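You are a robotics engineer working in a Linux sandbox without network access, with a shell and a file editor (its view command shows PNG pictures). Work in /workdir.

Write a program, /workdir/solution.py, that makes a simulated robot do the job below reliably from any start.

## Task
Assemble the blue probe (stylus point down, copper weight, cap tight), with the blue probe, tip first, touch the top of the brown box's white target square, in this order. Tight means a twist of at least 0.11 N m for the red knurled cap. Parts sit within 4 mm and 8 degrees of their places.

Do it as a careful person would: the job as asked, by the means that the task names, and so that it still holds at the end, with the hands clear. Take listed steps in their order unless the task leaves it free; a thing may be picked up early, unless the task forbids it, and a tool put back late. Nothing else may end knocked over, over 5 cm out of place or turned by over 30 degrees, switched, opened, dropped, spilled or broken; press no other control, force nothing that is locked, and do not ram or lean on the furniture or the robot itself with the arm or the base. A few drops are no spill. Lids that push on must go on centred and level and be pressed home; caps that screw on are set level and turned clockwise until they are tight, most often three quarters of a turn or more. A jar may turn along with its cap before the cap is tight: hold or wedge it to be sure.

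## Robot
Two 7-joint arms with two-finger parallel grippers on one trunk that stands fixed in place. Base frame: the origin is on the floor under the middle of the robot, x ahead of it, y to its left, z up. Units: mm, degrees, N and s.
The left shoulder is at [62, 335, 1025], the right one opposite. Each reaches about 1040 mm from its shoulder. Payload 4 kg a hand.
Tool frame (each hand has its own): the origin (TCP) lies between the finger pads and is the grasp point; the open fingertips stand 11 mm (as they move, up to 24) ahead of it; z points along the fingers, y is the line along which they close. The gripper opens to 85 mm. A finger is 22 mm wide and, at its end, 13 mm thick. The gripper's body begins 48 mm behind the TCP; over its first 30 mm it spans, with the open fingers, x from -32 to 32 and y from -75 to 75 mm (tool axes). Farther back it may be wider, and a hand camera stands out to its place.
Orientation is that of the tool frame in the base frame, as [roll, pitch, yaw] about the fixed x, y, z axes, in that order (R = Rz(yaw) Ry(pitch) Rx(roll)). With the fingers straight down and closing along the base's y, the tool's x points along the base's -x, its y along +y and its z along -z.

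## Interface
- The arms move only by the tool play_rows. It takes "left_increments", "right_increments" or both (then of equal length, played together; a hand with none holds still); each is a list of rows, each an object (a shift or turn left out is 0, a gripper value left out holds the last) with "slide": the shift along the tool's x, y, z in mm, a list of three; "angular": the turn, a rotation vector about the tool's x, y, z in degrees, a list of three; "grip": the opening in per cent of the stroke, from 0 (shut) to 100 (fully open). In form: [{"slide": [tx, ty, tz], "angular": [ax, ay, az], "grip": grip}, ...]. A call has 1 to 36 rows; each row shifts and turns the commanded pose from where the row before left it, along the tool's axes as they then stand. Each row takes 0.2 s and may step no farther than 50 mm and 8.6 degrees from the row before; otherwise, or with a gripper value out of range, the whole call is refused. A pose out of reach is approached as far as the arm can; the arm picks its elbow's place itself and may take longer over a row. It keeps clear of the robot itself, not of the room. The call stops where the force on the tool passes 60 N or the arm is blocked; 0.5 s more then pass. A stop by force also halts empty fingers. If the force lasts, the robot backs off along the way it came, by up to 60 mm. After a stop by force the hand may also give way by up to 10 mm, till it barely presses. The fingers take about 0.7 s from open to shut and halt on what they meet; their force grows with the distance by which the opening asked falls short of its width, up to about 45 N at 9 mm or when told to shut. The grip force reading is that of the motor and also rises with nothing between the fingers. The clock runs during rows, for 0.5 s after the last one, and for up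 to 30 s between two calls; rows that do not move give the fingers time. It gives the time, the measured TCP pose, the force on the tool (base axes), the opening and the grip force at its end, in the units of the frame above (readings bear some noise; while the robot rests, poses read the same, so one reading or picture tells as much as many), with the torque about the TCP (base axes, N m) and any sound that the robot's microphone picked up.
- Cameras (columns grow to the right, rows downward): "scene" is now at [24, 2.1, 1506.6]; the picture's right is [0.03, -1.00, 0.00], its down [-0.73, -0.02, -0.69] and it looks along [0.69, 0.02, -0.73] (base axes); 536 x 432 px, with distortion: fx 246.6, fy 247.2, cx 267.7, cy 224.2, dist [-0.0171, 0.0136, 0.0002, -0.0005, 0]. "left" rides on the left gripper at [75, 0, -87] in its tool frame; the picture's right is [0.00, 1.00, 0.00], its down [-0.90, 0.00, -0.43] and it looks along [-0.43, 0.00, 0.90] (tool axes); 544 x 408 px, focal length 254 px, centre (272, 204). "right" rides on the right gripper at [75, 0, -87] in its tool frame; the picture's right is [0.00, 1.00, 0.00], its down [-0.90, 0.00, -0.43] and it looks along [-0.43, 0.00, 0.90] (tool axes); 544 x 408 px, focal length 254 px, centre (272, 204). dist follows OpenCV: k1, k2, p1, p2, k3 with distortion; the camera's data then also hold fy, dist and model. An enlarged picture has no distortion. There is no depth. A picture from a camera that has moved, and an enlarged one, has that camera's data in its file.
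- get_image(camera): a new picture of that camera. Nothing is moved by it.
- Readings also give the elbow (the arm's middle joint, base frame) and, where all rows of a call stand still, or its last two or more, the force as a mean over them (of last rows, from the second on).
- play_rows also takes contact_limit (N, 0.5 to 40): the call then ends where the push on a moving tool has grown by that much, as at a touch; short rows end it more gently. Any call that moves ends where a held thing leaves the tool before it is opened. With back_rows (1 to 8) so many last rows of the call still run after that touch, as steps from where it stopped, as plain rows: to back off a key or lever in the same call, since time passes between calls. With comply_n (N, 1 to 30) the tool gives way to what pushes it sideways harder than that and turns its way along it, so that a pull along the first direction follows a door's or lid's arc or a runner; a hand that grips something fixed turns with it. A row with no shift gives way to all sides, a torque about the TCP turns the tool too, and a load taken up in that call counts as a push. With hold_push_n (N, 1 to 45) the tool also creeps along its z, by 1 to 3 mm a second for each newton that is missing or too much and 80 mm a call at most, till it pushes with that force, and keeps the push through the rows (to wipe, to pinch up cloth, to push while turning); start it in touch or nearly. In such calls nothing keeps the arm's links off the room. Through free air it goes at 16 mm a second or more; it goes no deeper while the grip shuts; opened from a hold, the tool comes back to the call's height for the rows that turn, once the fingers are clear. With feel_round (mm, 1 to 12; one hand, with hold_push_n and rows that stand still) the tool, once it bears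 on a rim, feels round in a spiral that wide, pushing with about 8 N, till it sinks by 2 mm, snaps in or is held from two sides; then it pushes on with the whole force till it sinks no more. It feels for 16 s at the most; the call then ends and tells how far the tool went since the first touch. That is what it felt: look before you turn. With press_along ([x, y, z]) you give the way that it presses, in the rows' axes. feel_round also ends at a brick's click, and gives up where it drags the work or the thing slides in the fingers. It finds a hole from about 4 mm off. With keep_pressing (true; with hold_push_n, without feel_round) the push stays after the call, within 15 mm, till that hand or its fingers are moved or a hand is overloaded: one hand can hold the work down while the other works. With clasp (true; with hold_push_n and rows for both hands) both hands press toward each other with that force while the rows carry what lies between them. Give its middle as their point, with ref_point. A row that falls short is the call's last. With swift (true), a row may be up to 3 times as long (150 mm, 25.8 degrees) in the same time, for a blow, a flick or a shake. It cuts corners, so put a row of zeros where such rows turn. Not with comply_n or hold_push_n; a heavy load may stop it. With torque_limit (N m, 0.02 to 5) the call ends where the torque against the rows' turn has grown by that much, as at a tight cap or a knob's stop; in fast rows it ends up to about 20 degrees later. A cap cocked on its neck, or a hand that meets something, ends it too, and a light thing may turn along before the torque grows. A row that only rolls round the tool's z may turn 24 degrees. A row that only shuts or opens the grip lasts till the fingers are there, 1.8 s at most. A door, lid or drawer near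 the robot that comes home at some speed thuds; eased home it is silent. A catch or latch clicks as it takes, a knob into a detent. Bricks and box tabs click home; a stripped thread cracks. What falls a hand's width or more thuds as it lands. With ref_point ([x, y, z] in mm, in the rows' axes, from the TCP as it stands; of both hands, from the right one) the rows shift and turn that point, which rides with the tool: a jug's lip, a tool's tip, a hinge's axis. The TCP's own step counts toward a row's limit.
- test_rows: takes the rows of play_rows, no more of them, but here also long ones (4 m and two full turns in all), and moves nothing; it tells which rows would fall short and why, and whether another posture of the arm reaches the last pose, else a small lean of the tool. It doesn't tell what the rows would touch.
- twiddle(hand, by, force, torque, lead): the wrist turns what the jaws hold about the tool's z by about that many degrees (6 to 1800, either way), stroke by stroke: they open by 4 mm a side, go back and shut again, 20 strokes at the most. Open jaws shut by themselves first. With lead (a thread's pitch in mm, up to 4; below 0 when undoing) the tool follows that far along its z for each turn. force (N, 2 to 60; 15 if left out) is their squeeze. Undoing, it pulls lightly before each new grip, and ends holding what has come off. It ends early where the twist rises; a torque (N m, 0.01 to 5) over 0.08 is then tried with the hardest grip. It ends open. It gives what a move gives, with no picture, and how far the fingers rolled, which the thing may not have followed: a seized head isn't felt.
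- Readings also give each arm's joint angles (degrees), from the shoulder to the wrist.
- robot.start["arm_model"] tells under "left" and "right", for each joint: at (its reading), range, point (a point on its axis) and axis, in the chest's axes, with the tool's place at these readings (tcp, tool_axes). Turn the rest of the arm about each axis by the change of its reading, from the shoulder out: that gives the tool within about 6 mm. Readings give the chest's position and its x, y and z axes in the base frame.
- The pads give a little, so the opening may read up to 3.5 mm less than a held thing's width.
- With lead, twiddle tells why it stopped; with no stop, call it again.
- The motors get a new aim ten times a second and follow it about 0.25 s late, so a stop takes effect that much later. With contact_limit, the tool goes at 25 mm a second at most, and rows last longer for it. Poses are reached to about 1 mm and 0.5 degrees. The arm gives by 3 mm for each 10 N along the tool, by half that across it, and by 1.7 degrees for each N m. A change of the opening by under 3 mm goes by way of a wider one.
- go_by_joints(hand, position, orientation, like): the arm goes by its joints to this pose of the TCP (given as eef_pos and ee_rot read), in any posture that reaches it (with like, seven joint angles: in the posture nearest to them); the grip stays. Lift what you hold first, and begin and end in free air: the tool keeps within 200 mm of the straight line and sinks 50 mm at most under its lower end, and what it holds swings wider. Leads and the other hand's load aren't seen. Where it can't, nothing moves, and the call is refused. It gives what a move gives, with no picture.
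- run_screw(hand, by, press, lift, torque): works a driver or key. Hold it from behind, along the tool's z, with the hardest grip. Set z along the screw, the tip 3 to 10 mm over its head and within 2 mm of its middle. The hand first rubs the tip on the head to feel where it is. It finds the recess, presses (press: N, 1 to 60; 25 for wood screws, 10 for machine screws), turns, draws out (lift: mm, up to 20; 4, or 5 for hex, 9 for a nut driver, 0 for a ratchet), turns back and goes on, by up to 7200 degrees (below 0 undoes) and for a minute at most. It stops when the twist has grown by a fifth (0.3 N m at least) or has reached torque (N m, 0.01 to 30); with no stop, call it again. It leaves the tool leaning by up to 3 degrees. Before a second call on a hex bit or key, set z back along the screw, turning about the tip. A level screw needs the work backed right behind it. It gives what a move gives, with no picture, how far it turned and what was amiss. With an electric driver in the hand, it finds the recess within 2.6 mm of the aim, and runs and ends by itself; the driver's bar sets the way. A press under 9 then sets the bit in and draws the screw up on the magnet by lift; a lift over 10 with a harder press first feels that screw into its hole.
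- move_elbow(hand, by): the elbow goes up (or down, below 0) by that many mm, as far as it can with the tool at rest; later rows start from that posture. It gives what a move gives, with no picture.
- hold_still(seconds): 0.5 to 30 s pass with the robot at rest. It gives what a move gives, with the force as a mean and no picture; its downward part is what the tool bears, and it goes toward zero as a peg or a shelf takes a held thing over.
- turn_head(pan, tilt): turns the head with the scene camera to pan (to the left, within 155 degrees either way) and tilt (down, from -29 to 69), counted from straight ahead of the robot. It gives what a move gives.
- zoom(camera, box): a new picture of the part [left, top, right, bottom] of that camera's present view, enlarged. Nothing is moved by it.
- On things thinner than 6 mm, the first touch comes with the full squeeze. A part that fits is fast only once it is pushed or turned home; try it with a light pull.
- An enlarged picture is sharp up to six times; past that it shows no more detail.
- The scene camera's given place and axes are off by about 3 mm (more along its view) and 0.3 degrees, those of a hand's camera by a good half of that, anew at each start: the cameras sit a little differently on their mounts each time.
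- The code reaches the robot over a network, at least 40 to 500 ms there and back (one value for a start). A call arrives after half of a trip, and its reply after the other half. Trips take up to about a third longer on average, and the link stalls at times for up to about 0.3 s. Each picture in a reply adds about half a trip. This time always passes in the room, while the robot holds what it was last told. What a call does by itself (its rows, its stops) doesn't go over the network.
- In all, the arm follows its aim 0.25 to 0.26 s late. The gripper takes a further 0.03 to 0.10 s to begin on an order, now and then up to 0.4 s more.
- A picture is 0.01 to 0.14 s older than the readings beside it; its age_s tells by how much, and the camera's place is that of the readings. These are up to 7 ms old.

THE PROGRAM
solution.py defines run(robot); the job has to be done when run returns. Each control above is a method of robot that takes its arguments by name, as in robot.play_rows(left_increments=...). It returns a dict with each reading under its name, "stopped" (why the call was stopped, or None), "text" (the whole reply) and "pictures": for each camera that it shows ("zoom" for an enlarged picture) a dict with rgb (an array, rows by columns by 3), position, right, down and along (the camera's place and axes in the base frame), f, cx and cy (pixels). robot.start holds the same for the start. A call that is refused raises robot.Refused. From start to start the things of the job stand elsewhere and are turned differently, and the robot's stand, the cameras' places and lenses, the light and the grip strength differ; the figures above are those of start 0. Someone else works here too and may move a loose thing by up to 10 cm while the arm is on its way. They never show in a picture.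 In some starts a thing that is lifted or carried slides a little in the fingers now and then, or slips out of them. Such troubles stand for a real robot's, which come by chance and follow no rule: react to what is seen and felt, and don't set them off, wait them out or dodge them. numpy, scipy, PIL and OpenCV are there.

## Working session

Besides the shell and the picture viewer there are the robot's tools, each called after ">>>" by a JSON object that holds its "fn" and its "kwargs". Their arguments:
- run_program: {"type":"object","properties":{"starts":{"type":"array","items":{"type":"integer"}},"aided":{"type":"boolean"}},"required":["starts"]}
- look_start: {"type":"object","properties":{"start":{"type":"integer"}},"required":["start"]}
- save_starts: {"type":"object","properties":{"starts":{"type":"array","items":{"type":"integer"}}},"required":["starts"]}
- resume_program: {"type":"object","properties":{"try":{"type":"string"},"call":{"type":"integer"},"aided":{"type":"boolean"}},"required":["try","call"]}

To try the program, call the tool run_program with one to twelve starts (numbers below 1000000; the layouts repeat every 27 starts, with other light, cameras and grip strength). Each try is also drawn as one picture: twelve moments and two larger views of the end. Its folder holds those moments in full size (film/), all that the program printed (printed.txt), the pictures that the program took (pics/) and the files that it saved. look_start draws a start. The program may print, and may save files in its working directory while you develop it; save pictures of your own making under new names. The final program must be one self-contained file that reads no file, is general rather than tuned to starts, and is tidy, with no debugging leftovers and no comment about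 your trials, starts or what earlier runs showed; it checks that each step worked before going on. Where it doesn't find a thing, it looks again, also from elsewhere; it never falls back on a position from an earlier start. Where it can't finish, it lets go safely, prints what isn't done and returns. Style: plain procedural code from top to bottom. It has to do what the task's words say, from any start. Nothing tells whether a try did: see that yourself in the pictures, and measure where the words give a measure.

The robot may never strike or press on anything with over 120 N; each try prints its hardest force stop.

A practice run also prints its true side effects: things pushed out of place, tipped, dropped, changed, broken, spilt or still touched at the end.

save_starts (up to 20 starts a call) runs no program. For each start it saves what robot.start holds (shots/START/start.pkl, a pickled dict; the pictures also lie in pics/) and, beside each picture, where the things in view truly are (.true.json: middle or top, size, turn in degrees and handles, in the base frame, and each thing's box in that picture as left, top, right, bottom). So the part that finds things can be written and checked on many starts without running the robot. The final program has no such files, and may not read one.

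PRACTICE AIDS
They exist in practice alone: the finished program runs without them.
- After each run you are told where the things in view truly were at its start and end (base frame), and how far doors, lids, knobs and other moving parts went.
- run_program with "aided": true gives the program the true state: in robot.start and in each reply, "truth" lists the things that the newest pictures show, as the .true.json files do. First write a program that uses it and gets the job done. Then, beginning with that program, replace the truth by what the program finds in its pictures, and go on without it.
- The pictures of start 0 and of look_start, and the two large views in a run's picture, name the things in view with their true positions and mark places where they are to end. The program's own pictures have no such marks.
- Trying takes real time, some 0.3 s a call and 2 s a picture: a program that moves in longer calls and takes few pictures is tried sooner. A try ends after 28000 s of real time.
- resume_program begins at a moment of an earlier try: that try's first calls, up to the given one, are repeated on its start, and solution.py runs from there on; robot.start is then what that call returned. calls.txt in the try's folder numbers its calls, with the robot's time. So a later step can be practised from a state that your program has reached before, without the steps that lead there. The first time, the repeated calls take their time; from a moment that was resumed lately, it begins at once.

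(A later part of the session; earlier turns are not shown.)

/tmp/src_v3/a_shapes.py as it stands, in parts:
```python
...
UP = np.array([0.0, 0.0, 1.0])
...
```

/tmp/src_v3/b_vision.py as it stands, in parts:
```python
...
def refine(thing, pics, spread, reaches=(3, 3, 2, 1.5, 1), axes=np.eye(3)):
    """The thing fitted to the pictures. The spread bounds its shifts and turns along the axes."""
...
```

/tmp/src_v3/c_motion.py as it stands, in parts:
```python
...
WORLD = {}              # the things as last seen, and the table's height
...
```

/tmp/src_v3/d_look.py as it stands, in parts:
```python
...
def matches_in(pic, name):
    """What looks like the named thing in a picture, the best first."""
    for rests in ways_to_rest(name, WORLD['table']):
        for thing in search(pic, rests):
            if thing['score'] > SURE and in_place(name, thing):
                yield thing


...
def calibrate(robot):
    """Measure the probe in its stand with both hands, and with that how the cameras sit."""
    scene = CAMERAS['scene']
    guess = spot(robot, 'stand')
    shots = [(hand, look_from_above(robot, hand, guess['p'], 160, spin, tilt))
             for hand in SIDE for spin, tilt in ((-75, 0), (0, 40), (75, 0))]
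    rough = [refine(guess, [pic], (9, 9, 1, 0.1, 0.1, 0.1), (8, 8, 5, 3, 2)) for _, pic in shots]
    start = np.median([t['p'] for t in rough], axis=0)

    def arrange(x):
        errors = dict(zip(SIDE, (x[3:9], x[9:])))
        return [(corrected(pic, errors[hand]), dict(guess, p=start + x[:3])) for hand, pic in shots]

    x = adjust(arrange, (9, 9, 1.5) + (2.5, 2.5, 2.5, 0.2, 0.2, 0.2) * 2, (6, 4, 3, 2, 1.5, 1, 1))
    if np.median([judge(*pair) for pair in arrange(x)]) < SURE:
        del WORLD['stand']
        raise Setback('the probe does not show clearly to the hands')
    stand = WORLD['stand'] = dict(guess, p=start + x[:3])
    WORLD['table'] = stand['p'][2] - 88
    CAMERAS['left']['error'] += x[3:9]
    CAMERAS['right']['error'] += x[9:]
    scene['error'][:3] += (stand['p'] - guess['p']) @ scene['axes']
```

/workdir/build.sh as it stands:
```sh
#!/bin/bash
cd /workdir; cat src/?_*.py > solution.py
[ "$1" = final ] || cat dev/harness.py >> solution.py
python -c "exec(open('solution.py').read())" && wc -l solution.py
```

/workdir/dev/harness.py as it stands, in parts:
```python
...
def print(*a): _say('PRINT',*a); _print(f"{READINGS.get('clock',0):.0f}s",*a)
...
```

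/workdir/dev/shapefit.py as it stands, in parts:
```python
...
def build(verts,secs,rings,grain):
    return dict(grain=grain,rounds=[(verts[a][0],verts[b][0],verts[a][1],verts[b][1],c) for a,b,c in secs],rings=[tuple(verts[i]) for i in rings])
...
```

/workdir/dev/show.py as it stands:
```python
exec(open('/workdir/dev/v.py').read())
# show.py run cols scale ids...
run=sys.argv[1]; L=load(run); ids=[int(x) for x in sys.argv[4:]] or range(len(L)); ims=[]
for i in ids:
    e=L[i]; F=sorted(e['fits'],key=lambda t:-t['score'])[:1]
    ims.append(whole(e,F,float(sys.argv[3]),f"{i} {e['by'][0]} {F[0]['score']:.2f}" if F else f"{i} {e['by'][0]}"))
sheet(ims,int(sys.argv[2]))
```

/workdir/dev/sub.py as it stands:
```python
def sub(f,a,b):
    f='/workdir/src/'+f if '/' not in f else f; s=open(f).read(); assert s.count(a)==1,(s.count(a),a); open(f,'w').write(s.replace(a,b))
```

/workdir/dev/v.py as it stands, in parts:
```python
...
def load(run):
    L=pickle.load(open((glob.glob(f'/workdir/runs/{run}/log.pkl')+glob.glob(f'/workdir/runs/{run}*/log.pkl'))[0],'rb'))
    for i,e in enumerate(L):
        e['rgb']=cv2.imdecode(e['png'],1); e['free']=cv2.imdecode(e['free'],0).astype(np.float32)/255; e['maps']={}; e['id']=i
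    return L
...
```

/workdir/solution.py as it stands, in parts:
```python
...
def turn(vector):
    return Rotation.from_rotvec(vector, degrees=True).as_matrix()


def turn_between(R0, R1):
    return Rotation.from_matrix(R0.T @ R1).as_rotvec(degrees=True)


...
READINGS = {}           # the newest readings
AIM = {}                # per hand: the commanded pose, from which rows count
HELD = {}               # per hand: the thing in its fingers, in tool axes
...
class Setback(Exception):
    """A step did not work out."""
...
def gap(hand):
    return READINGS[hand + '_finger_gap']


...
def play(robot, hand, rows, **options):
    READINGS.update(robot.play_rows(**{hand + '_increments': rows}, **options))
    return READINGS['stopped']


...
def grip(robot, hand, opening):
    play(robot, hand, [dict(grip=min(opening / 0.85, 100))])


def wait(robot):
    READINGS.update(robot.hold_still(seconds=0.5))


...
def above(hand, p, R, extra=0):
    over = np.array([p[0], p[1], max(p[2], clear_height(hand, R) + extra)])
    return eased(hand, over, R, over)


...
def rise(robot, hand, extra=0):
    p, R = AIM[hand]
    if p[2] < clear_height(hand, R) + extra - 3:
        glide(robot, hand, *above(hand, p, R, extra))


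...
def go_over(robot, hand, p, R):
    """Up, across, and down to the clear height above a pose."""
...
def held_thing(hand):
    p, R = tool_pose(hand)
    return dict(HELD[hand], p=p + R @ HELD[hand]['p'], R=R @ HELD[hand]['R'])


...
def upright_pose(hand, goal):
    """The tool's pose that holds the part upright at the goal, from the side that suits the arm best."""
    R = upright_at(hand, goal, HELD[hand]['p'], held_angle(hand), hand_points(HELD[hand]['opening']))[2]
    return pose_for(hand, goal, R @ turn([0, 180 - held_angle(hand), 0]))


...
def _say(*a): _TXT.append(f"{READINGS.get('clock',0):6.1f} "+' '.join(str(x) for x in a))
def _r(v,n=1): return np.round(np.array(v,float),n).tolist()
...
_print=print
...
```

>>> {"fn": "run_program", "kwargs": {"starts": [21,24,25,26], "aided": true}}

```text
start 21: the program ran to its end; ended at 321 s after 182 calls; force stops 0; side effects: none; picture: runs/023_start21/film.png
truly, at the start (base frame, mm): steel stylus middle [568.0, 50.0, 839.0], turned -144.0 degrees; copper weight middle [541.0, 27.0, 844.0], turned -153.0 degrees; red knurled cap middle [630.0, 137.0, 809.0], turned -22.0 degrees; blue probe middle [636.0, -14.0, 879.0], turned -135.0 degrees; white target square middle [829.0, 37.0, 862.0], turned -12.0 degrees; red test square middle [569.0, -364.0, 809.0], turned -37.0 degrees; grey stylus rack middle [546.0, 34.0, 818.0], turned -144.0 degrees; green test triangle middle [682.0, -205.0, 807.0], turned -25.0 degrees; grey sample tray middle [619.0, -371.0, 810.0], turned -45.0 degrees; blue test disc middle [668.0, -378.0, 810.0], turned -45.0 degrees
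truly, at the end (base frame, mm): steel stylus middle [568.0, 50.0, 839.0], turned -144.0 degrees; copper weight middle [541.0, 27.0, 844.0], turned -153.0 degrees; red knurled cap middle [630.0, 137.0, 809.0], turned -22.0 degrees; blue probe middle [636.0, -14.0, 879.0], turned -135.0 degrees; white target square middle [829.0, 37.0, 862.0], turned -12.0 degrees
truly, parts that move: blue camera button slides from 0 (shut) to 4 (open) mm: -0 at the start, -0 to -0 on the way, -0 at the end
59s Setback: the probe does not show clearly to the hands
109s Setback: the probe does not show clearly to the hands
161s Setback: the probe does not show clearly to the hands
212s Setback: the probe does not show clearly to the hands
263s Setback: the probe does not show clearly to the hands
314s Setback: the probe does not show clearly to the hands
321s Not done: find the probe, put the stylus in, put the weight in, screw the cap on, touch the white square, put the probe back
182 calls 42 pics real 343s cpu 11s

start 24: the program ran to its end; ended at 654 s after 306 calls; force stops 0; side effects: none; picture: runs/023_start24/film.png
truly, at the start (base frame, mm): steel stylus middle [543.0, -78.0, 839.0], turned -160.0 degrees; copper weight middle [493.0, -97.0, 844.0], turned -160.0 degrees; red knurled cap middle [601.0, 41.0, 809.0], turned 105.0 degrees; blue probe middle [636.0, -85.0, 879.0], turned -135.0 degrees; white target square middle [717.0, 17.0, 862.0], turned 141.0 degrees; grey stylus rack middle [518.0, -88.0, 818.0], turned -160.0 degrees; red test square middle [569.0, -435.0, 809.0], turned -37.0 degrees; green target square middle [744.0, 65.0, 862.0], turned -118.0 degrees; green test triangle middle [682.0, -276.0, 807.0], turned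 -25.0 degrees; grey sample tray middle [619.0, -442.0, 810.0], turned -45.0 degrees; blue target square middle [777.0, 12.0, 862.0], turned -111.0 degrees; brown test box middle [750.0, 18.0, 830.0], turned -110.0 degrees
truly, at the end (base frame, mm): steel stylus middle [636.0, -84.0, 845.0], turned 157.0 degrees; copper weight middle [636.0, -84.0, 894.0], turned 140.0 degrees; red knurled cap middle [636.0, -84.0, 916.0], turned 53.0 degrees; blue probe middle [636.0, -84.0, 879.0], turned -146.0 degrees; white target square middle [717.0, 17.0, 862.0], turned 141.0 degrees
truly, parts that move: blue camera button slides from 0 (shut) to 4 (open) mm: -0 at the start, -0 to -0 on the way, -0 at the end; green start button slides from 0 (shut) to 4 (open) mm: -0 at the start, -0 to -0 on the way, -0 at the end
654s Done: the probe is assembled, has touched the white square and stands in its holder.
306 calls 52 pics real 878s cpu 35s

start 25: the program ran to its end; ended at 661 s after 323 calls; force stops 0; side effects: none; picture: runs/023_start25/film.png
truly, at the start (base frame, mm): steel stylus middle [571.0, -77.0, 839.0], turned -86.0 degrees; copper weight middle [575.0, -130.0, 844.0], turned -86.0 degrees; red knurled cap middle [473.0, -32.0, 809.0], turned -122.0 degrees; blue probe middle [560.0, 40.0, 879.0], turned -90.0 degrees; white target square middle [618.0, 232.0, 867.0], turned 163.0 degrees; grey stylus rack middle [573.0, -104.0, 818.0], turned -86.0 degrees; blue target square middle [617.0, 227.0, 862.0], turned -112.0 degrees; green target square middle [585.0, 280.0, 862.0], turned -120.0 degrees; brown test box middle [591.0, 233.0, 830.0], turned -111.0 degrees
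truly, at the end (base frame, mm): copper weight middle [560.0, 41.0, 894.0], turned -33.0 degrees; red knurled cap middle [560.0, 41.0, 916.0], turned -98.0 degrees; blue probe middle [560.0, 41.0, 879.0], turned -104.0 degrees; white target square middle [618.0, 232.0, 867.0], turned 163.0 degrees
truly, parts that move: green start button slides from 0 (shut) to 4 (open) mm: -0 at the start, -0 to -0 on the way, -0 at the end; black stop button slides from 0 (shut) to 4 (open) mm: -0 at the start, -0 to -0 on the way, -0 at the end
255s Setback: the cap is no longer where it was
661s Done: the probe is assembled, has touched the white square and stands in its holder.
323 calls 57 pics real 862s cpu 38s

start 26: the program ran to its end; ended at 677 s after 303 calls; force stops 0; side effects: none; picture: runs/023_start26/film.png
truly, at the start (base frame, mm): steel stylus middle [590.0, 23.0, 839.0], turned -77.0 degrees; copper weight middle [602.0, -28.0, 844.0], turned -77.0 degrees; red knurled cap middle [733.0, 101.0, 809.0], turned 131.0 degrees; blue probe middle [660.0, 40.0, 879.0], turned -90.0 degrees; white target square middle [746.0, 268.0, 867.0], turned 45.0 degrees; green target square middle [684.0, 273.0, 862.0], turned -61.0 degrees; grey stylus rack middle [596.0, -3.0, 818.0], turned -77.0 degrees; blue target square middle [746.0, 273.0, 862.0], turned -53.0 degrees; brown test box middle [727.0, 253.0, 830.0], turned -52.0 degrees
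truly, at the end (base frame, mm): steel stylus middle [661.0, 40.0, 845.0], turned -62.0 degrees; copper weight middle [661.0, 40.0, 894.0], turned -94.0 degrees; red knurled cap middle [661.0, 40.0, 916.0], turned 164.0 degrees; blue probe middle [661.0, 40.0, 879.0], turned -98.0 degrees; white target square middle [746.0, 268.0, 867.0], turned 45.0 degrees
truly, parts that move: blue camera button slides from 0 (shut) to 4 (open) mm: -0 at the start, -0 to -0 on the way, -0 at the end; red power switch turns from 0 (shut) to 90 (open) degrees: 90 at the start, 90 to 90 on the way, 90 at the end
676s Done: the probe is assembled, has touched the white square and stands in its holder.
303 calls 52 pics real 852s cpu 35s
```

```bash
cd /workdir; grep -v '#' runs/023_start21/log.txt | head -30 | cut -c1-220; python dev/show.py 023_start21 3 0.8 0 1 2 3 4 5 6 7 8
```

```text
   0.0 === STEP calibrate after call 0
  16.3 pic 0 scene survey<pictures_near<spot
  16.3 spot stand p[645.4, -5.2, 888.0] tilt 0.0 score 0.85 ERR[9.4, 8.8, 0.0] truetilt 0
  23.1 pic 1 left look_from_above<calibrate<attempt
  27.7 pic 2 left look_from_above<calibrate<attempt
  37.4 pic 3 left look_from_above<calibrate<attempt
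  50.1 pic 4 right look_from_above<calibrate<attempt
  54.8 pic 5 right look_from_above<calibrate<attempt
  59.4 pic 6 right look_from_above<calibrate<attempt
  59.4 PRINT Setback: the probe does not show clearly to the hands
  66.3 === STEP calibrate after call 32
  66.3 pic 7 scene survey<pictures_near<spot
  66.3 spot stand p[645.4, -5.2, 888.0] tilt 0.0 score 0.85 ERR[9.4, 8.8, 0.0] truetilt 0
  73.3 pic 8 left look_from_above<calibrate<attempt
  77.9 pic 9 left look_from_above<calibrate<attempt
  87.6 pic 10 left look_from_above<calibrate<attempt
 100.2 pic 11 right look_from_above<calibrate<attempt
 104.8 pic 12 right look_from_above<calibrate<attempt
 109.3 pic 13 right look_from_above<calibrate<attempt
 109.3 PRINT Setback: the probe does not show clearly to the hands
 116.4 === STEP calibrate after call 62
 116.4 pic 14 scene survey<pictures_near<spot
 116.4 spot stand p[645.4, -5.3, 888.0] tilt 0.0 score 0.85 ERR[9.4, 8.7, 0.0] truetilt 0
 123.2 pic 15 left look_from_above<calibrate<attempt
 127.8 pic 16 left look_from_above<calibrate<attempt
 137.4 pic 17 left look_from_above<calibrate<attempt
 150.9 pic 18 right look_from_above<calibrate<attempt
 156.2 pic 19 right look_from_above<calibrate<attempt
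 160.8 pic 20 right look_from_above<calibrate<attempt
 160.8 PRINT Setback: the probe does not show clearly to the hands
```

View /workdir/pics/a.png

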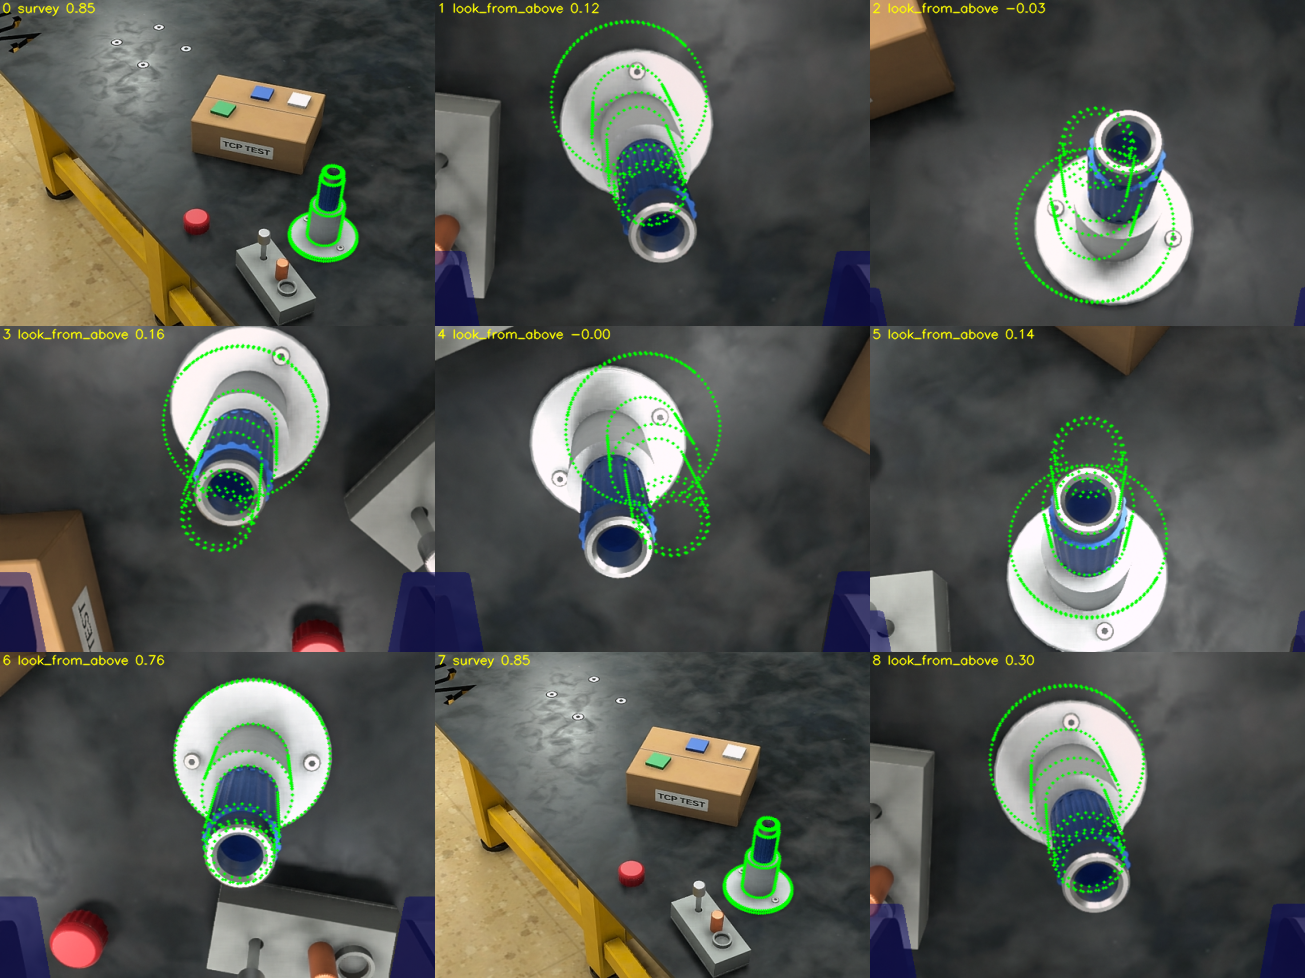

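```bash
cd /workdir; cat > dev/t28.py <<'EOF'
exec(open('/workdir/dev/v.py').read())
for f in ('c_motion','d_look','e_handle'): exec(open(f'/workdir/src/{f}.py').read())
from multiprocessing import Pool
WORLD['table']=800.
def one(run):
    L=load(os.path.basename(run)); out=[]; t0=time.process_time()
    tr=np.array(L[0]['truth']['blue probe']['centre'])+UP*9
    s=L[0]['fits']; s=max(s,key=lambda f:f['score'])
    for e in L[1:7]:
        f=next(matches_in(e,'stand'),None)
        out.append('None' if f is None else f"{np.linalg.norm(f['p']-tr):.1f}/{f['score']:.2f}")
    return f"{os.path.basename(run)} scene {np.round(s['p']-tr,1)} "+' '.join(out)+f" cpu {time.process_time()-t0:.1f}"
runs=[r for p in sys.argv[1:] for r in sorted(glob.glob('/workdir/runs/'+p))]
with Pool(4) as P: print('\n'.join(P.map(one,runs)))
EOF
python dev/t28.py '018*' '020*' '022*' '023*' '015*' '014*'
```

```text
018_start10 scene [-6.9 -0.5  0. ] 1.2/0.79 2.2/0.81 2.3/0.82 1.1/0.82 1.7/0.78 1.9/0.78 cpu 3.3
018_start12 scene [-2.9 -0.1 -0. ] 1.0/0.78 1.3/0.78 0.9/0.79 3.3/0.82 3.0/0.78 3.2/0.82 cpu 1.5
018_start13 scene [ 4.5 -1.3  0. ] 1.6/0.82 1.1/0.72 1.4/0.76 1.9/0.80 2.2/0.74 2.2/0.85 cpu 2.9
018_start2 scene [-3.8 -3.7 -0. ] 1.2/0.80 0.8/0.52 0.9/0.79 0.6/0.81 0.4/0.78 0.1/0.84 cpu 1.5
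018_start23 scene [-4.1 -2.6 -0. ] 1.4/0.82 1.9/0.78 1.4/0.82 1.1/0.77 1.5/0.78 1.4/0.81 cpu 3.2
018_start5 scene [0.3 1.9 0. ] 1.0/0.81 0.9/0.76 1.0/0.83 1.9/0.75 1.7/0.75 1.9/0.78 cpu 1.5
020_start10 scene [-6.9 -0.5  0. ] 1.0/0.78 2.2/0.81 2.3/0.82 0.9/0.82 1.5/0.78 1.6/0.77 cpu 3.1
020_start14 scene [-2.   4.8 -0. ] 0.8/0.82 0.9/0.78 0.6/0.82 0.3/0.79 0.4/0.77 0.7/0.80 cpu 1.5
020_start15 scene [-0.9 -4.4 -0. ] 3.3/0.82 3.2/0.77 4.1/0.83 2.0/0.79 1.7/0.79 2.0/0.78 cpu 1.5
020_start23 scene [-4.1 -2.5 -0. ] 1.4/0.82 1.9/0.79 1.6/0.82 1.6/0.77 1.7/0.79 1.6/0.81 cpu 1.4
022_start10 scene [-6.9 -0.5  0. ] 1.3/0.79 2.3/0.81 2.2/0.81 1.0/0.83 1.6/0.78 1.7/0.78 cpu 1.6
022_start16 scene [ 1.  -9.1  0. ] 2.0/0.77 2.0/0.73 1.9/0.79 1.0/0.80 0.6/0.78 1.2/0.86 cpu 1.4
022_start17 scene [-5.8  1.9 -0. ] 1.7/0.82 2.5/0.79 2.5/0.83 2.5/0.81 2.0/0.79 2.1/0.79 cpu 1.6
022_start18 scene [ 1.1  2.3 -0. ] 1.2/0.78 1.5/0.76 1.5/0.76 1.3/0.81 0.6/0.77 1.4/0.86 cpu 1.4
022_start19 scene [-1.4  0.7  0. ] 0.6/0.82 0.5/0.79 0.5/0.84 2.4/0.78 1.8/0.76 2.5/0.74 cpu 1.5
022_start20 scene [-5.4 -2.6 -0. ] 1.6/0.81 1.7/0.76 1.7/0.78 1.3/0.75 1.2/0.76 1.2/0.83 cpu 1.5
023_start21 scene [9.4 8.8 0. ] 0.7/0.80 0.6/0.76 0.2/0.77 3.4/0.76 3.7/0.74 3.4/0.76 cpu 1.3
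023_start24 scene [-0.1  2.9 -0. ] 1.8/0.79 1.8/0.77 1.1/0.79 1.4/0.76 0.5/0.76 0.4/0.76 cpu 1.2
023_start25 scene [6.2 3.7 0. ] 1.3/0.81 1.0/0.75 1.5/0.81 1.7/0.82 1.8/0.76 1.5/0.83 cpu 1.3
023_start26 scene [ 1.2 -1.1  0. ] 2.3/0.79 1.8/0.75 2.0/0.78 2.2/0.77 2.0/0.75 2.3/0.83 cpu 1.2
015_start13 scene [ 4.5 -1.3  0. ] 1.4/0.82 1.2/0.73 1.6/0.77 2.4/0.80 2.8/0.70 2.2/0.86 cpu 1.3
015_start2 scene [-3.8 -3.7 -0. ] 1.2/0.79 1.0/0.74 0.2/0.80 0.6/0.81 0.6/0.78 0.1/0.84 cpu 1.6
015_start22 scene [-6.5 -5.9 -0. ] 1.1/0.81 0.8/0.79 0.9/0.87 1.7/0.75 1.0/0.81 1.1/0.77 cpu 1.5
015_start5 scene [0.3 1.9 0. ] 0.9/0.81 1.0/0.76 0.9/0.82 1.7/0.74 1.5/0.75 2.0/0.78 cpu 1.5
014_start1 scene [ 3.6 -1.4 -0. ] 2.2/0.78 2.2/0.76 2.7/0.82 2.5/0.72 2.9/0.75 1.8/0.76 cpu 1.0
014_start10 scene [-6.3 -0.4 -0. ] 0.2/0.74 1.7/0.79 2.4/0.77 0.4/0.82 1.2/0.76 0.9/0.73 cpu 1.0
014_start2 scene [-3.5 -3.5 -0. ] 0.2/0.77 5.3/0.89 0.3/0.76 5.3/0.89 0.2/0.76 cpu 0.9
014_start5 scene [ 0.5  1.9 -0. ] 1.1/0.78 1.1/0.72 0.6/0.79 2.4/0.72 1.8/0.72 0.9/0.77 cpu 1.0
```

```bash
cd /workdir; cat > /tmp/e1.py <<'EOF'
exec(open('/workdir/dev/sub.py').read())
sub('d_look.py',"""    rough = [refine(guess, [pic], (9, 9, 1, 0.1, 0.1, 0.1), (8, 8, 5, 3, 2)) for _, pic in shots]
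    start = np.median([t['p'] for t in rough], axis=0)
""","""    rough = [next(matches_in(pic, 'stand'), guess) for _, pic in shots]
    start = np.median([thing['p'] for thing in rough], axis=0)
""")
EOF
python /tmp/e1.py; ./build.sh; for s in 24 25 26; do grep -E 'grip|lifted|inspect.*square|cap_on|PRINT|stopped|touch' runs/023_start$s/log.txt | grep -v 'pic ' | cut -c1-200; echo; done; grep -n -A60 'STEP touch_square' runs/023_start26/log.txt | grep -E 'pic|check' | cut -c1-120
```

```text
1480 solution.py
 101.2 lifted [-1.4, -0.0, 21.2] 20.6 true_inhand[-1.9, -0.6, 21.1]
 129.0 grip [-1.5, 0.1, 20.9] 21.4 true_inhand[-2.0, 0.4, 21.5] stylus p[635.4, -84.9, 1010.7] tilt 0.8 score 0.56 ERR[0.1, 0.3, 0.7] truetilt 1
 138.3    #73 play r [630.9, -85.3, 944.3] [180.0, -21.0, 10.0] F[-1.0, -0.9, 0.1] gap 13.3 j[18, 34, -12, 83, 19, 44, -29] ["stopped in row 11 (right hand): the force on the tool changed by as much a
 182.5 lifted [-2.0, 0.0, 21.8] 20.0 true_inhand[-1.7, -0.4, 21.7]
 204.2 grip [-2.1, 0.1, 21.7] 20.0 true_inhand[-1.6, 0.0, 22.1] weight p[638.4, -84.2, 962.2] tilt 0.1 score 0.65 ERR[-0.6, -0.2, 0.2] truetilt 0
 213.1    #125 play r [630.6, -85.1, 943.9] [180.0, -20.0, 10.0] F[-0.6, -0.7, 0.5] gap 13.6 j[17, 35, -14, 81, 19, 46, -28] ["stopped in row 11 (right hand): the force on the tool changed by as much 
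 260.1 lifted [-1.0, 0.0, 18.8] 10.1 true_inhand[-1.8, 0.0, 18.3]
 287.9 grip [-1.1, 0.0, 18.7] 10.1 true_inhand[-1.6, -0.0, 18.7] cap p[636.5, -82.9, 960.1] tilt 0.1 score 0.64 ERR[0.5, 0.1, 0.1] truetilt 0
 310.3 cap_on [-0.4, -0.3, 32.1]
 445.0    #202 twid r [636.3, -84.2, 935.3] [-180.0, -0.0, 8.0] F[0.4, -0.2, -1.1] gap 45.3 j[21, 49, -3, 51, 2, 79, -16] ['fingers rolled: 202.0', 'strokes: 4', 'stopped: the twist at the wrist rose 
 478.9 cap_on [-0.7, 0.4, 27.1]
 478.9 === STEP touch_square after call 219
 490.4 cap_on [-0.7, 0.4, 27.4]
 509.8 inspect [715.0, 16.0, 866.0] square p[717.0, 17.2, 866.0] tilt 6.3 score 0.84 ERR[0.2, 0.0, 1.5] truetilt 0
 536.8 lifted [-2.3, -0.0, 12.7] 85.0 true_inhand[-2.0, -0.5, 12.2]
 563.2 grip [-2.2, -0.1, 12.6] 85.2 true_inhand[-2.4, 0.4, 12.3] probe p[716.5, 19.2, 1027.1] tilt 0.4 score 0.70 ERR[0.5, 0.2, 0.1] truetilt 0
 575.0    #268 play l [706.2, 23.3, 934.6] [175.0, -86.0, -25.0] F[0.6, -0.6, 1.5] gap 25.6 j[23, 54, 2, 113, 8, -74, -4] ["stopped in row 13 (left hand): the force on the tool changed by as much as w
 608.2 grip [-2.2, -0.1, 12.7] 85.3 true_inhand[-1.9, 0.0, 12.1] probe p[636.5, -82.2, 1025.7] tilt 0.1 score 0.72 ERR[0.5, -0.3, -0.3] truetilt 0
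 649.0 cap_on [-0.4, 0.6, 27.2]
 654.4 PRINT Done: the probe is assembled, has touched the white square and stands in its holder.

 106.2 lifted [-1.0, 0.0, 22.2] 19.6 true_inhand[-2.1, 0.7, 22.5]
 128.6 grip [-1.1, -0.0, 22.2] 19.8 true_inhand[-1.6, 1.1, 22.3] stylus p[557.9, 38.9, 1011.3] tilt 0.3 score 0.62 ERR[-0.9, 0.8, 0.3] truetilt 2
 138.0    #75 play r [558.3, 33.1, 943.6] [-180.0, -20.0, 70.0] F[-0.5, 0.2, 0.9] gap 13.6 j[7, 42, -41, 76, 20, 52, 23] ["stopped in row 11 (right hand): the force on the tool changed by as much as w
 187.2 lifted [-2.2, -0.0, 22.5] 20.6 true_inhand[-2.3, 0.1, 22.5]
 204.4 grip [-2.1, -0.0, 22.7] 20.6 true_inhand[-2.5, -0.3, 24.6] weight p[560.2, 40.7, 962.9] tilt 0.1 score 0.61 ERR[0.2, -0.3, 1.9] truetilt 0
 211.5    #125 play r [560.5, 33.8, 944.1] [-180.0, -20.0, 80.0] F[-0.4, 0.4, 0.0] gap 13.0 j[5, 45, -44, 74, 19, 55, 34] ["stopped in row 11 (right hand): the force on the tool changed by as much as 
 255.4 PRINT Setback: the cap is no longer where it was
 291.0 lifted [-1.4, 0.0, 19.3] 10.2 true_inhand[-1.3, 0.2, 19.5]
 313.4 grip [-1.4, -0.1, 19.3] 10.2 true_inhand[-1.1, 0.4, 19.2] cap p[560.5, 40.8, 959.8] tilt 0.1 score 0.62 ERR[-0.5, -0.2, -0.2] truetilt 1
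 321.0    #193 play r [559.3, 37.7, 945.9] [180.0, -10.0, 80.0] F[-0.1, 0.4, -0.4] gap 30.3 j[15, 47, -38, 63, 22, 68, 31] ["stopped in row 7 (right hand): the force on the tool changed by as much as 
 343.8 cap_on [-0.1, 0.9, 31.5]
 478.0    #223 twid l [559.3, 40.0, 935.8] [180.0, -0.0, -51.0] F[-1.1, 0.1, 0.8] gap 46.5 j[24, 41, -10, 66, 7, 71, 16] ['fingers rolled: 182.0', 'strokes: 4', 'stopped: the twist at the wrist rose t
 510.4 cap_on [0.0, -0.5, 27.4]
 510.4 === STEP touch_square after call 240
 521.5 cap_on [0.0, -0.3, 27.5]
 537.8 inspect [621.0, 234.0, 867.0] square p[617.9, 232.1, 868.9] tilt 4.4 score 0.89 ERR[-0.3, 0.1, -0.6] truetilt 0
 565.6 lifted [-0.8, 0.0, 12.3] 85.2 true_inhand[-1.2, 0.0, 12.8]
 586.7 grip [-0.7, -0.0, 12.3] 85.2 true_inhand[-0.0, -0.4, 12.9] probe p[615.9, 230.3, 1026.4] tilt 0.1 score 0.71 ERR[-0.1, -0.7, -0.6] truetilt 0
 599.2    #289 play r [610.2, 223.4, 938.2] [-177.0, -85.0, 48.0] F[0.2, 0.5, 1.2] gap 24.9 j[38, 57, -4, 100, 9, -62, 0] ["stopped in row 12 (right hand): the force on the tool changed by as much as 
 617.3 grip [-0.7, -0.0, 12.2] 85.4 true_inhand[-0.7, -0.3, 11.9] probe p[560.4, 41.1, 1026.0] tilt 0.1 score 0.65 ERR[0.4, 0.1, 0.0] truetilt 0
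 655.6 cap_on [-0.0, 0.6, 27.5]
 660.8 PRINT Done: the probe is assembled, has touched the white square and stands in its holder.

 102.3 lifted [-2.2, 0.0, 22.8] 19.8 true_inhand[-1.5, 1.7, 23.8]
 129.3 grip [-2.1, 0.0, 22.9] 19.7 true_inhand[-1.9, 0.8, 23.4] stylus p[659.7, 40.1, 1013.4] tilt 0.6 score 0.42 ERR[-0.2, 0.9, 0.4] truetilt 2
 196.8 lifted [-2.2, -0.0, 23.4] 20.5 true_inhand[-2.3, 0.1, 24.3]
 224.2 grip [-2.2, -0.0, 23.4] 20.4 true_inhand[-2.6, 0.3, 24.0] weight p[661.1, 39.3, 964.7] tilt 0.3 score 0.64 ERR[0.1, 0.3, 0.7] truetilt 0
 284.4 lifted [-2.7, -0.0, 18.9] 20.2 true_inhand[-3.1, -0.2, 19.2]
 313.6 grip [-2.7, 0.1, 18.9] 20.3 true_inhand[-3.0, 0.5, 19.0] cap p[659.4, 40.2, 961.2] tilt 0.4 score 0.74 ERR[0.4, 0.2, 0.2] truetilt 0
 320.8    #175 play l [656.6, 41.6, 939.6] [180.0, -20.0, -30.0] F[0.0, -0.9, 0.6] gap 30.7 j[15, 40, -17, 72, 13, 48, -4] ["stopped in row 8 (left hand): the force on the tool changed by as much as w
 341.7 cap_on [-0.7, -0.5, 32.0]
 476.0    #202 twid l [658.9, 40.5, 936.2] [179.0, -0.0, -36.0] F[-0.5, -0.1, 0.0] gap 45.4 j[24, 56, -3, 36, 2, 87, 9] ['fingers rolled: 193.0', 'strokes: 4', 'stopped: the twist at the wrist rose to
 504.7 cap_on [-0.4, -0.7, 27.9]
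 504.7 === STEP touch_square after call 219
 515.9 cap_on [-0.3, -0.8, 28.0]
 535.4 inspect [751.0, 271.0, 867.0] square p[746.1, 268.2, 870.5] tilt 1.0 score 0.88 ERR[0.1, 0.3, 1.0] truetilt 0
 558.7 lifted [-2.9, 0.0, 12.0] 84.9 true_inhand[-3.4, 0.4, 13.1]
 585.4 grip [-3.0, 0.1, 12.0] 85.0 true_inhand[-3.8, 0.0, 12.7] probe p[745.4, 268.1, 1028.8] tilt 0.3 score 0.70 ERR[-0.6, 0.1, 0.8] truetilt 0
 598.0    #268 play l [735.1, 270.4, 941.2] [178.0, -85.0, -8.0] F[-0.1, -1.0, 1.7] gap 25.5 j[5, 52, 5, 120, 8, -79, -5] ["stopped in row 13 (left hand): the force on the tool changed by as much as w
 631.6 grip [-3.1, 0.1, 12.1] 85.0 true_inhand[-3.6, 0.1, 13.3] probe p[659.2, 38.7, 1026.7] tilt 0.2 score 0.69 ERR[-0.9, 0.7, 0.7] truetilt 0
 670.6 cap_on [0.5, 0.2, 27.9]
 676.5 PRINT Done: the probe is assembled, has touched the white square and stands in its holder.

220- 510.1 pic 37 right look_from_above<inspect<cap_on_stand
223- 515.9 pic 38 right look_from_above<inspect<cap_on_stand
228- 522.2 pic 39 scene survey<pictures_near<spot
230- 522.2 pic 40 scene survey<pictures_near<locate
234- 530.0 pic 41 left look_from_above<inspect<locate
237- 535.4 pic 42 left look_from_above<inspect<locate
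245- 553.1 pic 43 left take<pick_up<touch_square
255- 574.2 pic 44 right check_grip<bring_over<touch_square
256- 575.4 pic 45 left check_grip<bring_over<touch_square
264- 594.6 pic 46 left check_tip_over<touch_square<attempt
267- 600.7 pic 47 left check_tip_over<touch_square<attempt
274- 619.7 pic 48 right check_grip<bring_over<fit_into
275- 620.9 pic 49 left check_grip<bring_over<fit_into
```

```bash
cd /workdir; python dev/show.py 023_start26 3 0.8 40 41 42 46 47 44 45 14 15
```

```text
(no output)
```

View /workdir/pics/a.png

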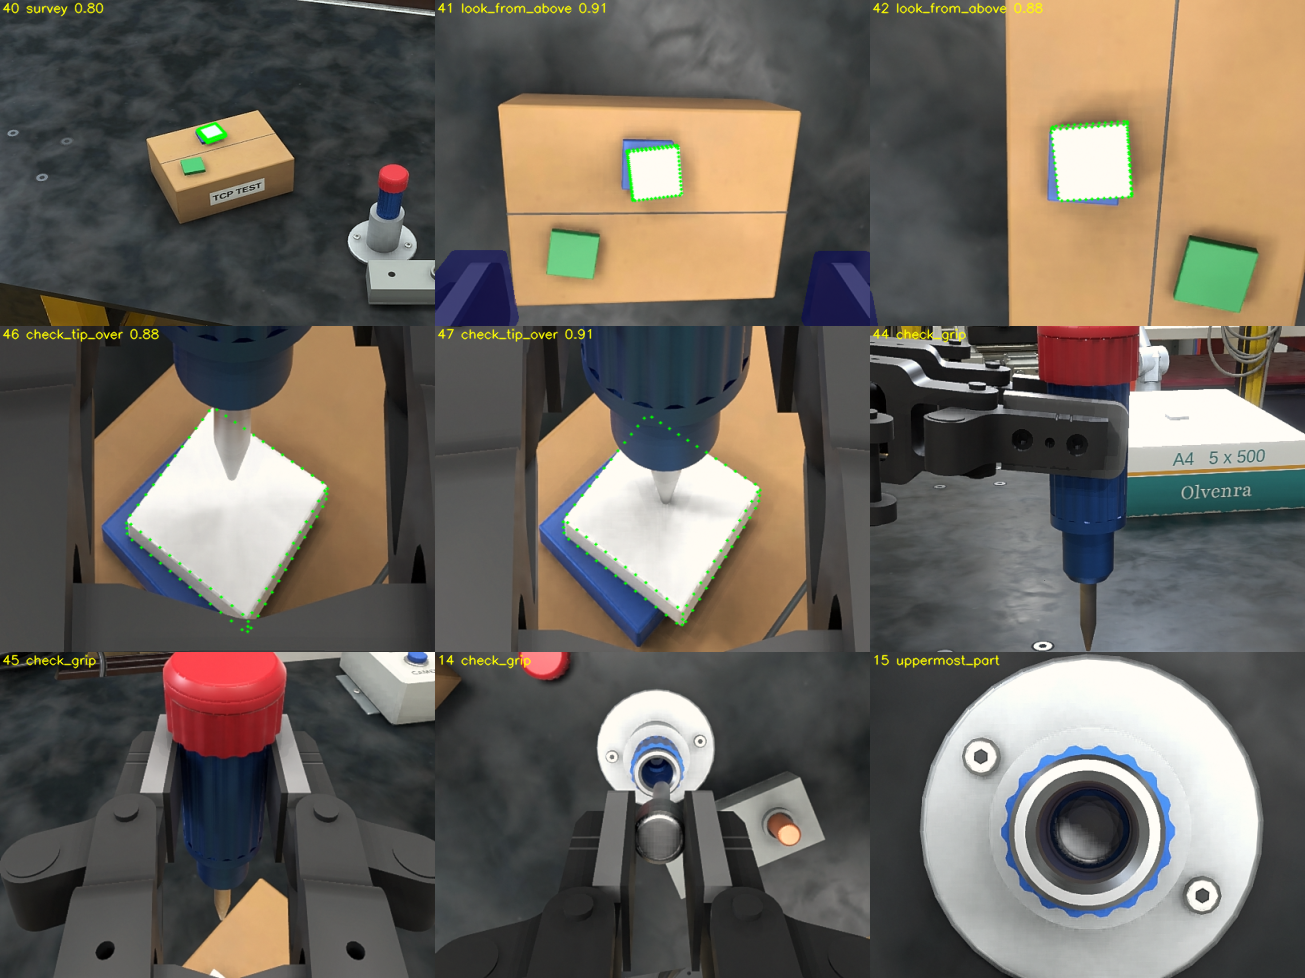

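```bash
cd /workdir; ls dev; cat dev/mkres* 2>/dev/null | head -40; cat dev/brief.sh; grep STEP runs/023_start24/log.txt; grep -c REFUSED runs/023_start2*/log.txt; head -5 runs/023_start24/calls.txt
```

```text
brief.sh
core0.py
fitv.py
grid.py
harness.py
lib0.py
lib1.py
mont.py
mos.py
shapefit.py
show.py
sub.py
t1.py
t10.py
t11.py
t12.py
t13.py
t2.py
t20.py
t21.py
t22.py
t23.py
t24.py
t25.py
t26.py
t27.py
t28.py
t3.py
t4.py
t5.py
t6.py
t7.py
t8.py
t9.py
v.py
#!/bin/bash
# brief.sh run-glob [pattern]
for d in /workdir/runs/$1; do echo "--- $d"; grep -v '#[0-9]* \(play\|hold\|test\|go_b\)' $d/log.txt | grep -v ' pic \|spot \|STEP' | sed 's/, /,/g' | grep "${2:-.}" | cut -c1-${3:-200}; done
   0.0 === STEP calibrate after call 0
  59.8 === STEP insert_stylus after call 30
 144.3 === STEP insert_weight after call 80
 218.7 === STEP close_probe after call 132
 478.9 === STEP touch_square after call 219
 577.6 === STEP stow_probe after call 271
runs/023_start21/log.txt:0
runs/023_start24/log.txt:0
runs/023_start25/log.txt:0
runs/023_start26/log.txt:0
1 8.3 s go_by_joints
2 16.3 s go_by_joints
3 16.3 s zoom
4 16.6 s test_rows
5 22.4 s play_rows
```

```bash
cd /workdir; cat > dev/chaos.py <<'EOF'

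# ======== deliberate drops (practice only)
_DROPS=dict(DROPSPEC)
_rng=None
def _drop(robot,hand):
    _say('CHAOS drop',HELD[hand]['name'],_r(held_thing(hand)['p'])); _print(f"{READINGS['clock']:.0f}s CHAOS drop",HELD[hand]['name'],_r(held_thing(hand)['p'],0))
    play(robot,hand,[dict(grip=(gap(hand)+7)/0.85)]); wait(robot); grip(robot,hand,0)
    raise Setback('chaos')
_bring=bring_over
def bring_over(robot,hand,goal):
    global _rng
    if _rng is None: _rng=np.random.default_rng(int(abs(AIM[hand][0].sum())*10)+SEED)
    name=HELD[hand]['name']
    if _DROPS.get(name,0)>0:
        _DROPS[name]-=1
        p,R=upright_pose(hand,goal); u=_rng.random()
        if u>0.15:
            rise(robot,hand)
        if u>0.3:
            q,Q=above(hand,p,R); f=min(1,_rng.random()*1.2); p0,R0=AIM[hand]
            go_over(robot,hand,p0+f*(q-p0),R0@turn(turn_between(R0,Q)*f))
        _drop(robot,hand)
    return _bring(robot,hand,goal)
EOF
cat > dev/mkchaos.sh <<'EOF'
#!/bin/bash
# mkchaos.sh 'stylus=1,weight=1' seed
cd /workdir; ./build.sh; sed "s/DROPSPEC/$1/; s/SEED/$2/" dev/chaos.py >> solution.py; python -c "exec(open('solution.py').read())"
EOF
chmod +x dev/mkchaos.sh; dev/mkchaos.sh 'stylus=1,weight=1,cap=2,probe=1' 0
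```

```text
1480 solution.py
```

>>> {"fn": "run_program", "kwargs": {"starts": [21,3,4,6], "aided": true}}

```text
start 21: the program ran to its end; ended at 994 s after 473 calls; force stops 0; side effects: none; picture: runs/024_start21/film.png
truly, at the start (base frame, mm): steel stylus middle [568.0, 50.0, 839.0], turned -144.0 degrees; copper weight middle [541.0, 27.0, 844.0], turned -153.0 degrees; red knurled cap middle [630.0, 137.0, 809.0], turned -22.0 degrees; blue probe middle [636.0, -14.0, 879.0], turned -135.0 degrees; white target square middle [829.0, 37.0, 862.0], turned -12.0 degrees; red test square middle [569.0, -364.0, 809.0], turned -37.0 degrees; grey stylus rack middle [546.0, 34.0, 818.0], turned -144.0 degrees; green test triangle middle [682.0, -205.0, 807.0], turned -25.0 degrees; grey sample tray middle [619.0, -371.0, 810.0], turned -45.0 degrees; blue test disc middle [668.0, -378.0, 810.0], turned -45.0 degrees
truly, at the end (base frame, mm): steel stylus middle [637.0, -14.0, 845.0], turned 63.0 degrees; copper weight middle [637.0, -14.0, 894.0], turned 92.0 degrees; red knurled cap middle [637.0, -14.0, 916.0], turned -3.0 degrees; blue probe middle [637.0, -14.0, 879.0], turned 58.0 degrees; white target square middle [829.0, 37.0, 862.0], turned -12.0 degrees
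truly, parts that move: blue camera button slides from 0 (shut) to 4 (open) mm: -0 at the start, -0 to -0 on the way, -0 at the end; green start button slides from 0 (shut) to 4 (open) mm: -0 at the start, -0 to -0 on the way, -0 at the end; red power switch turns from 0 (shut) to 90 (open) degrees: 90 at the start, 90 to 90 on the way, 90 at the end
112s CHAOS drop stylus [636.0, -14.0, 1013.0]
115s Setback: chaos
164s CHAOS drop weight [636.0, -14.0, 964.0]
167s Setback: chaos
218s CHAOS drop cap [631.0, 112.0, 960.0]
221s Setback: chaos
280s Setback: the cap had to be laid down for a new grip
324s CHAOS drop cap [447.0, -54.0, 842.0]
327s Setback: chaos
380s Setback: the left hand was stopped: out of reach
400s Setback: the left hand was stopped: out of reach
756s CHAOS drop probe [663.0, -6.0, 1028.0]
759s Setback: chaos
994s Done: the probe is assembled, has touched the white square and stands in its holder.
473 calls 80 pics real 1546s cpu 58s

start 3: the program ran to its end; ended at 3993 s after 740 calls; force stops 0; side effects: none; picture: runs/024_start3/film.png
truly, at the start (base frame, mm): steel stylus middle [579.0, -42.0, 839.0], turned -140.0 degrees; copper weight middle [538.0, -76.0, 844.0], turned -140.0 degrees; red knurled cap middle [658.0, -38.0, 809.0], turned 131.0 degrees; blue probe middle [636.0, 57.0, 879.0], turned -135.0 degrees; white target square middle [730.0, 210.0, 862.0], turned -49.0 degrees; red test square middle [569.0, -293.0, 809.0], turned -37.0 degrees; grey stylus rack middle [558.0, -59.0, 818.0], turned -140.0 degrees; grey sample tray middle [619.0, -300.0, 810.0], turned -45.0 degrees
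truly, at the end (base frame, mm): steel stylus middle [580.0, -25.0, 851.0], turned -95.0 degrees; copper weight middle [538.0, -76.0, 844.0], turned -141.0 degrees; red knurled cap middle [658.0, -38.0, 809.0], turned 131.0 degrees; blue probe middle [636.0, 57.0, 879.0], turned -135.0 degrees; white target square middle [730.0, 210.0, 862.0], turned -49.0 degrees
truly, parts that move: blue camera button slides from 0 (shut) to 4 (open) mm: -0 at the start, -0 to -0 on the way, -0 at the end; green start button slides from 0 (shut) to 4 (open) mm: -0 at the start, -0 to -0 on the way, -0 at the end; white reset button slides from 0 (shut) to 4 (open) mm: -0 at the start, -0 to -0 on the way, -0 at the end; black stop button slides from 0 (shut) to 4 (open) mm: -0 at the start, -0 to -0 on the way, -0 at the end; black direction switch turns from 0 (shut) to 90 (open) degrees: 90 at the start, 90 to 90 on the way, 90 at the end; red power switch turns from 0 (shut) to 90 (open) degrees: 90 at the start, 90 to 90 on the way, 90 at the end
120s CHAOS drop stylus [580.0, -42.0, 1012.0]
123s Setback: chaos
514s Setback: the left hand was stopped on its way down
1304s Setback: the right hand was stopped on its way down
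2617s Setback: the right hand was stopped on its way down
3435s Setback: the right hand was stopped on its way down
3984s Setback: the fingers did not close on the stylus
3993s Not done: put the stylus in, put the weight in, screw the cap on, touch the white square, put the probe back
740 calls 172 pics real 7074s cpu 3635s

start 4: the program ran to its end; ended at 1341 s after 511 calls; force stops 0; side effects: none; picture: runs/024_start4/film.png
truly, at the start (base frame, mm): steel stylus middle [490.0, 49.0, 839.0], turned -146.0 degrees; copper weight middle [446.0, 19.0, 844.0], turned -146.0 degrees; red knurled cap middle [553.0, -80.0, 809.0], turned 86.0 degrees; blue probe middle [566.0, 57.0, 879.0], turned -135.0 degrees; white target square middle [699.0, 248.0, 862.0], turned 138.0 degrees; grey stylus rack middle [467.0, 34.0, 818.0], turned -146.0 degrees; blue target square middle [669.0, 204.0, 862.0], turned -149.0 degrees; red test square middle [499.0, -293.0, 809.0], turned -37.0 degrees; green test triangle middle [611.0, -134.0, 807.0], turned -25.0 degrees; green target square middle [675.0, 266.0, 862.0], turned -157.0 degrees; brown test box middle [651.0, 225.0, 830.0], turned -149.0 degrees; grey sample tray middle [548.0, -300.0, 810.0], turned -45.0 degrees; blue test disc middle [598.0, -307.0, 810.0], turned -45.0 degrees; brass test cylinder middle [693.0, -155.0, 820.0], turned -45.0 degrees; aluminium gauge cube middle [672.0, -233.0, 815.0], turned -57.0 degrees; black stop button middle [686.0, -389.0, 877.0], slid to -0.0 (shut 0.0, open 4.0)
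truly, at the end (base frame, mm): steel stylus middle [566.0, 57.0, 845.0], turned -94.0 degrees; copper weight middle [566.0, 57.0, 894.0], turned 17.0 degrees; red knurled cap middle [566.0, 57.0, 916.0], turned 73.0 degrees; blue probe middle [566.0, 57.0, 879.0], turned 135.0 degrees; white target square middle [699.0, 248.0, 862.0], turned 138.0 degrees
truly, parts that move: black stop button slides from 0 (shut) to 4 (open) mm: -0 at the start, -0 to -0 on the way, -0 at the end; white reset button slides from 0 (shut) to 4 (open) mm: -0 at the start, -0 to -0 on the way, -0 at the end; blue camera button slides from 0 (shut) to 4 (open) mm: -0 at the start, -0 to -0 on the way, -0 at the end; red power switch turns from 0 (shut) to 90 (open) degrees: 90 at the start, 90 to 90 on the way, 90 at the end
118s CHAOS drop stylus [548.0, 55.0, 1010.0]
121s Setback: chaos
412s Setback: the stylus had to be laid down for a new grip
657s CHAOS drop weight [444.0, 20.0, 964.0]
661s Setback: chaos
833s CHAOS drop cap [566.0, 56.0, 960.0]
836s Setback: chaos
1082s CHAOS drop probe [566.0, 57.0, 947.0]
1086s Setback: chaos
1341s Done: the probe is assembled, has touched the white square and stands in its holder.
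511 calls 95 pics real 2175s cpu 416s

start 6: the program ran to its end; ended at 584 s after 173 calls; force stops 0; side effects: none; picture: runs/024_start6/film.png
truly, at the start (base frame, mm): steel stylus middle [629.0, -38.0, 839.0], turned -134.0 degrees; copper weight middle [592.0, -76.0, 844.0], turned -134.0 degrees; red knurled cap middle [444.0, -56.0, 809.0], turned -75.0 degrees; blue probe middle [566.0, -14.0, 879.0], turned -135.0 degrees; white target square middle [758.0, 160.0, 862.0], turned -96.0 degrees; green test triangle middle [611.0, -205.0, 807.0], turned -25.0 degrees; red test square middle [499.0, -364.0, 809.0], turned -37.0 degrees; grey stylus rack middle [610.0, -58.0, 818.0], turned -134.0 degrees; grey sample tray middle [548.0, -371.0, 810.0], turned -45.0 degrees; brass test cylinder middle [693.0, -226.0, 820.0], turned -45.0 degrees; blue test disc middle [598.0, -378.0, 810.0], turned -45.0 degrees; aluminium gauge cube middle [672.0, -304.0, 815.0], turned -57.0 degrees
truly, at the end (base frame, mm): steel stylus middle [760.0, 11.0, 805.0], turned -90.0 degrees; copper weight middle [592.0, -76.0, 844.0], turned -134.0 degrees; red knurled cap middle [444.0, -56.0, 809.0], turned -75.0 degrees; blue probe middle [566.0, -14.0, 879.0], turned -135.0 degrees; white target square middle [758.0, 160.0, 862.0], turned -96.0 degrees
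truly, parts that move: blue camera button slides from 0 (shut) to 4 (open) mm: -0 at the start, -0 to -0 on the way, -0 at the end; black stop button slides from 0 (shut) to 4 (open) mm: -0 at the start, -0 to -0 on the way, -0 at the end; white reset button slides from 0 (shut) to 4 (open) mm: -0 at the start, -0 to -0 on the way, -0 at the end; red power switch turns from 0 (shut) to 90 (open) degrees: 90 at the start, 90 to 90 on the way, 90 at the end
112s CHAOS drop stylus [629.0, -39.0, 1014.0]
115s Setback: chaos
219s Setback: no hand can get at the stylus
297s Setback: no hand can get at the stylus
400s Setback: no hand can get at the stylus
478s Setback: no hand can get at the stylus
578s Setback: the left hand was stopped on its way down
584s Not done: put the stylus in, put the weight in, screw the cap on, touch the white square, put the probe back
173 calls 42 pics real 1253s cpu 573s
```

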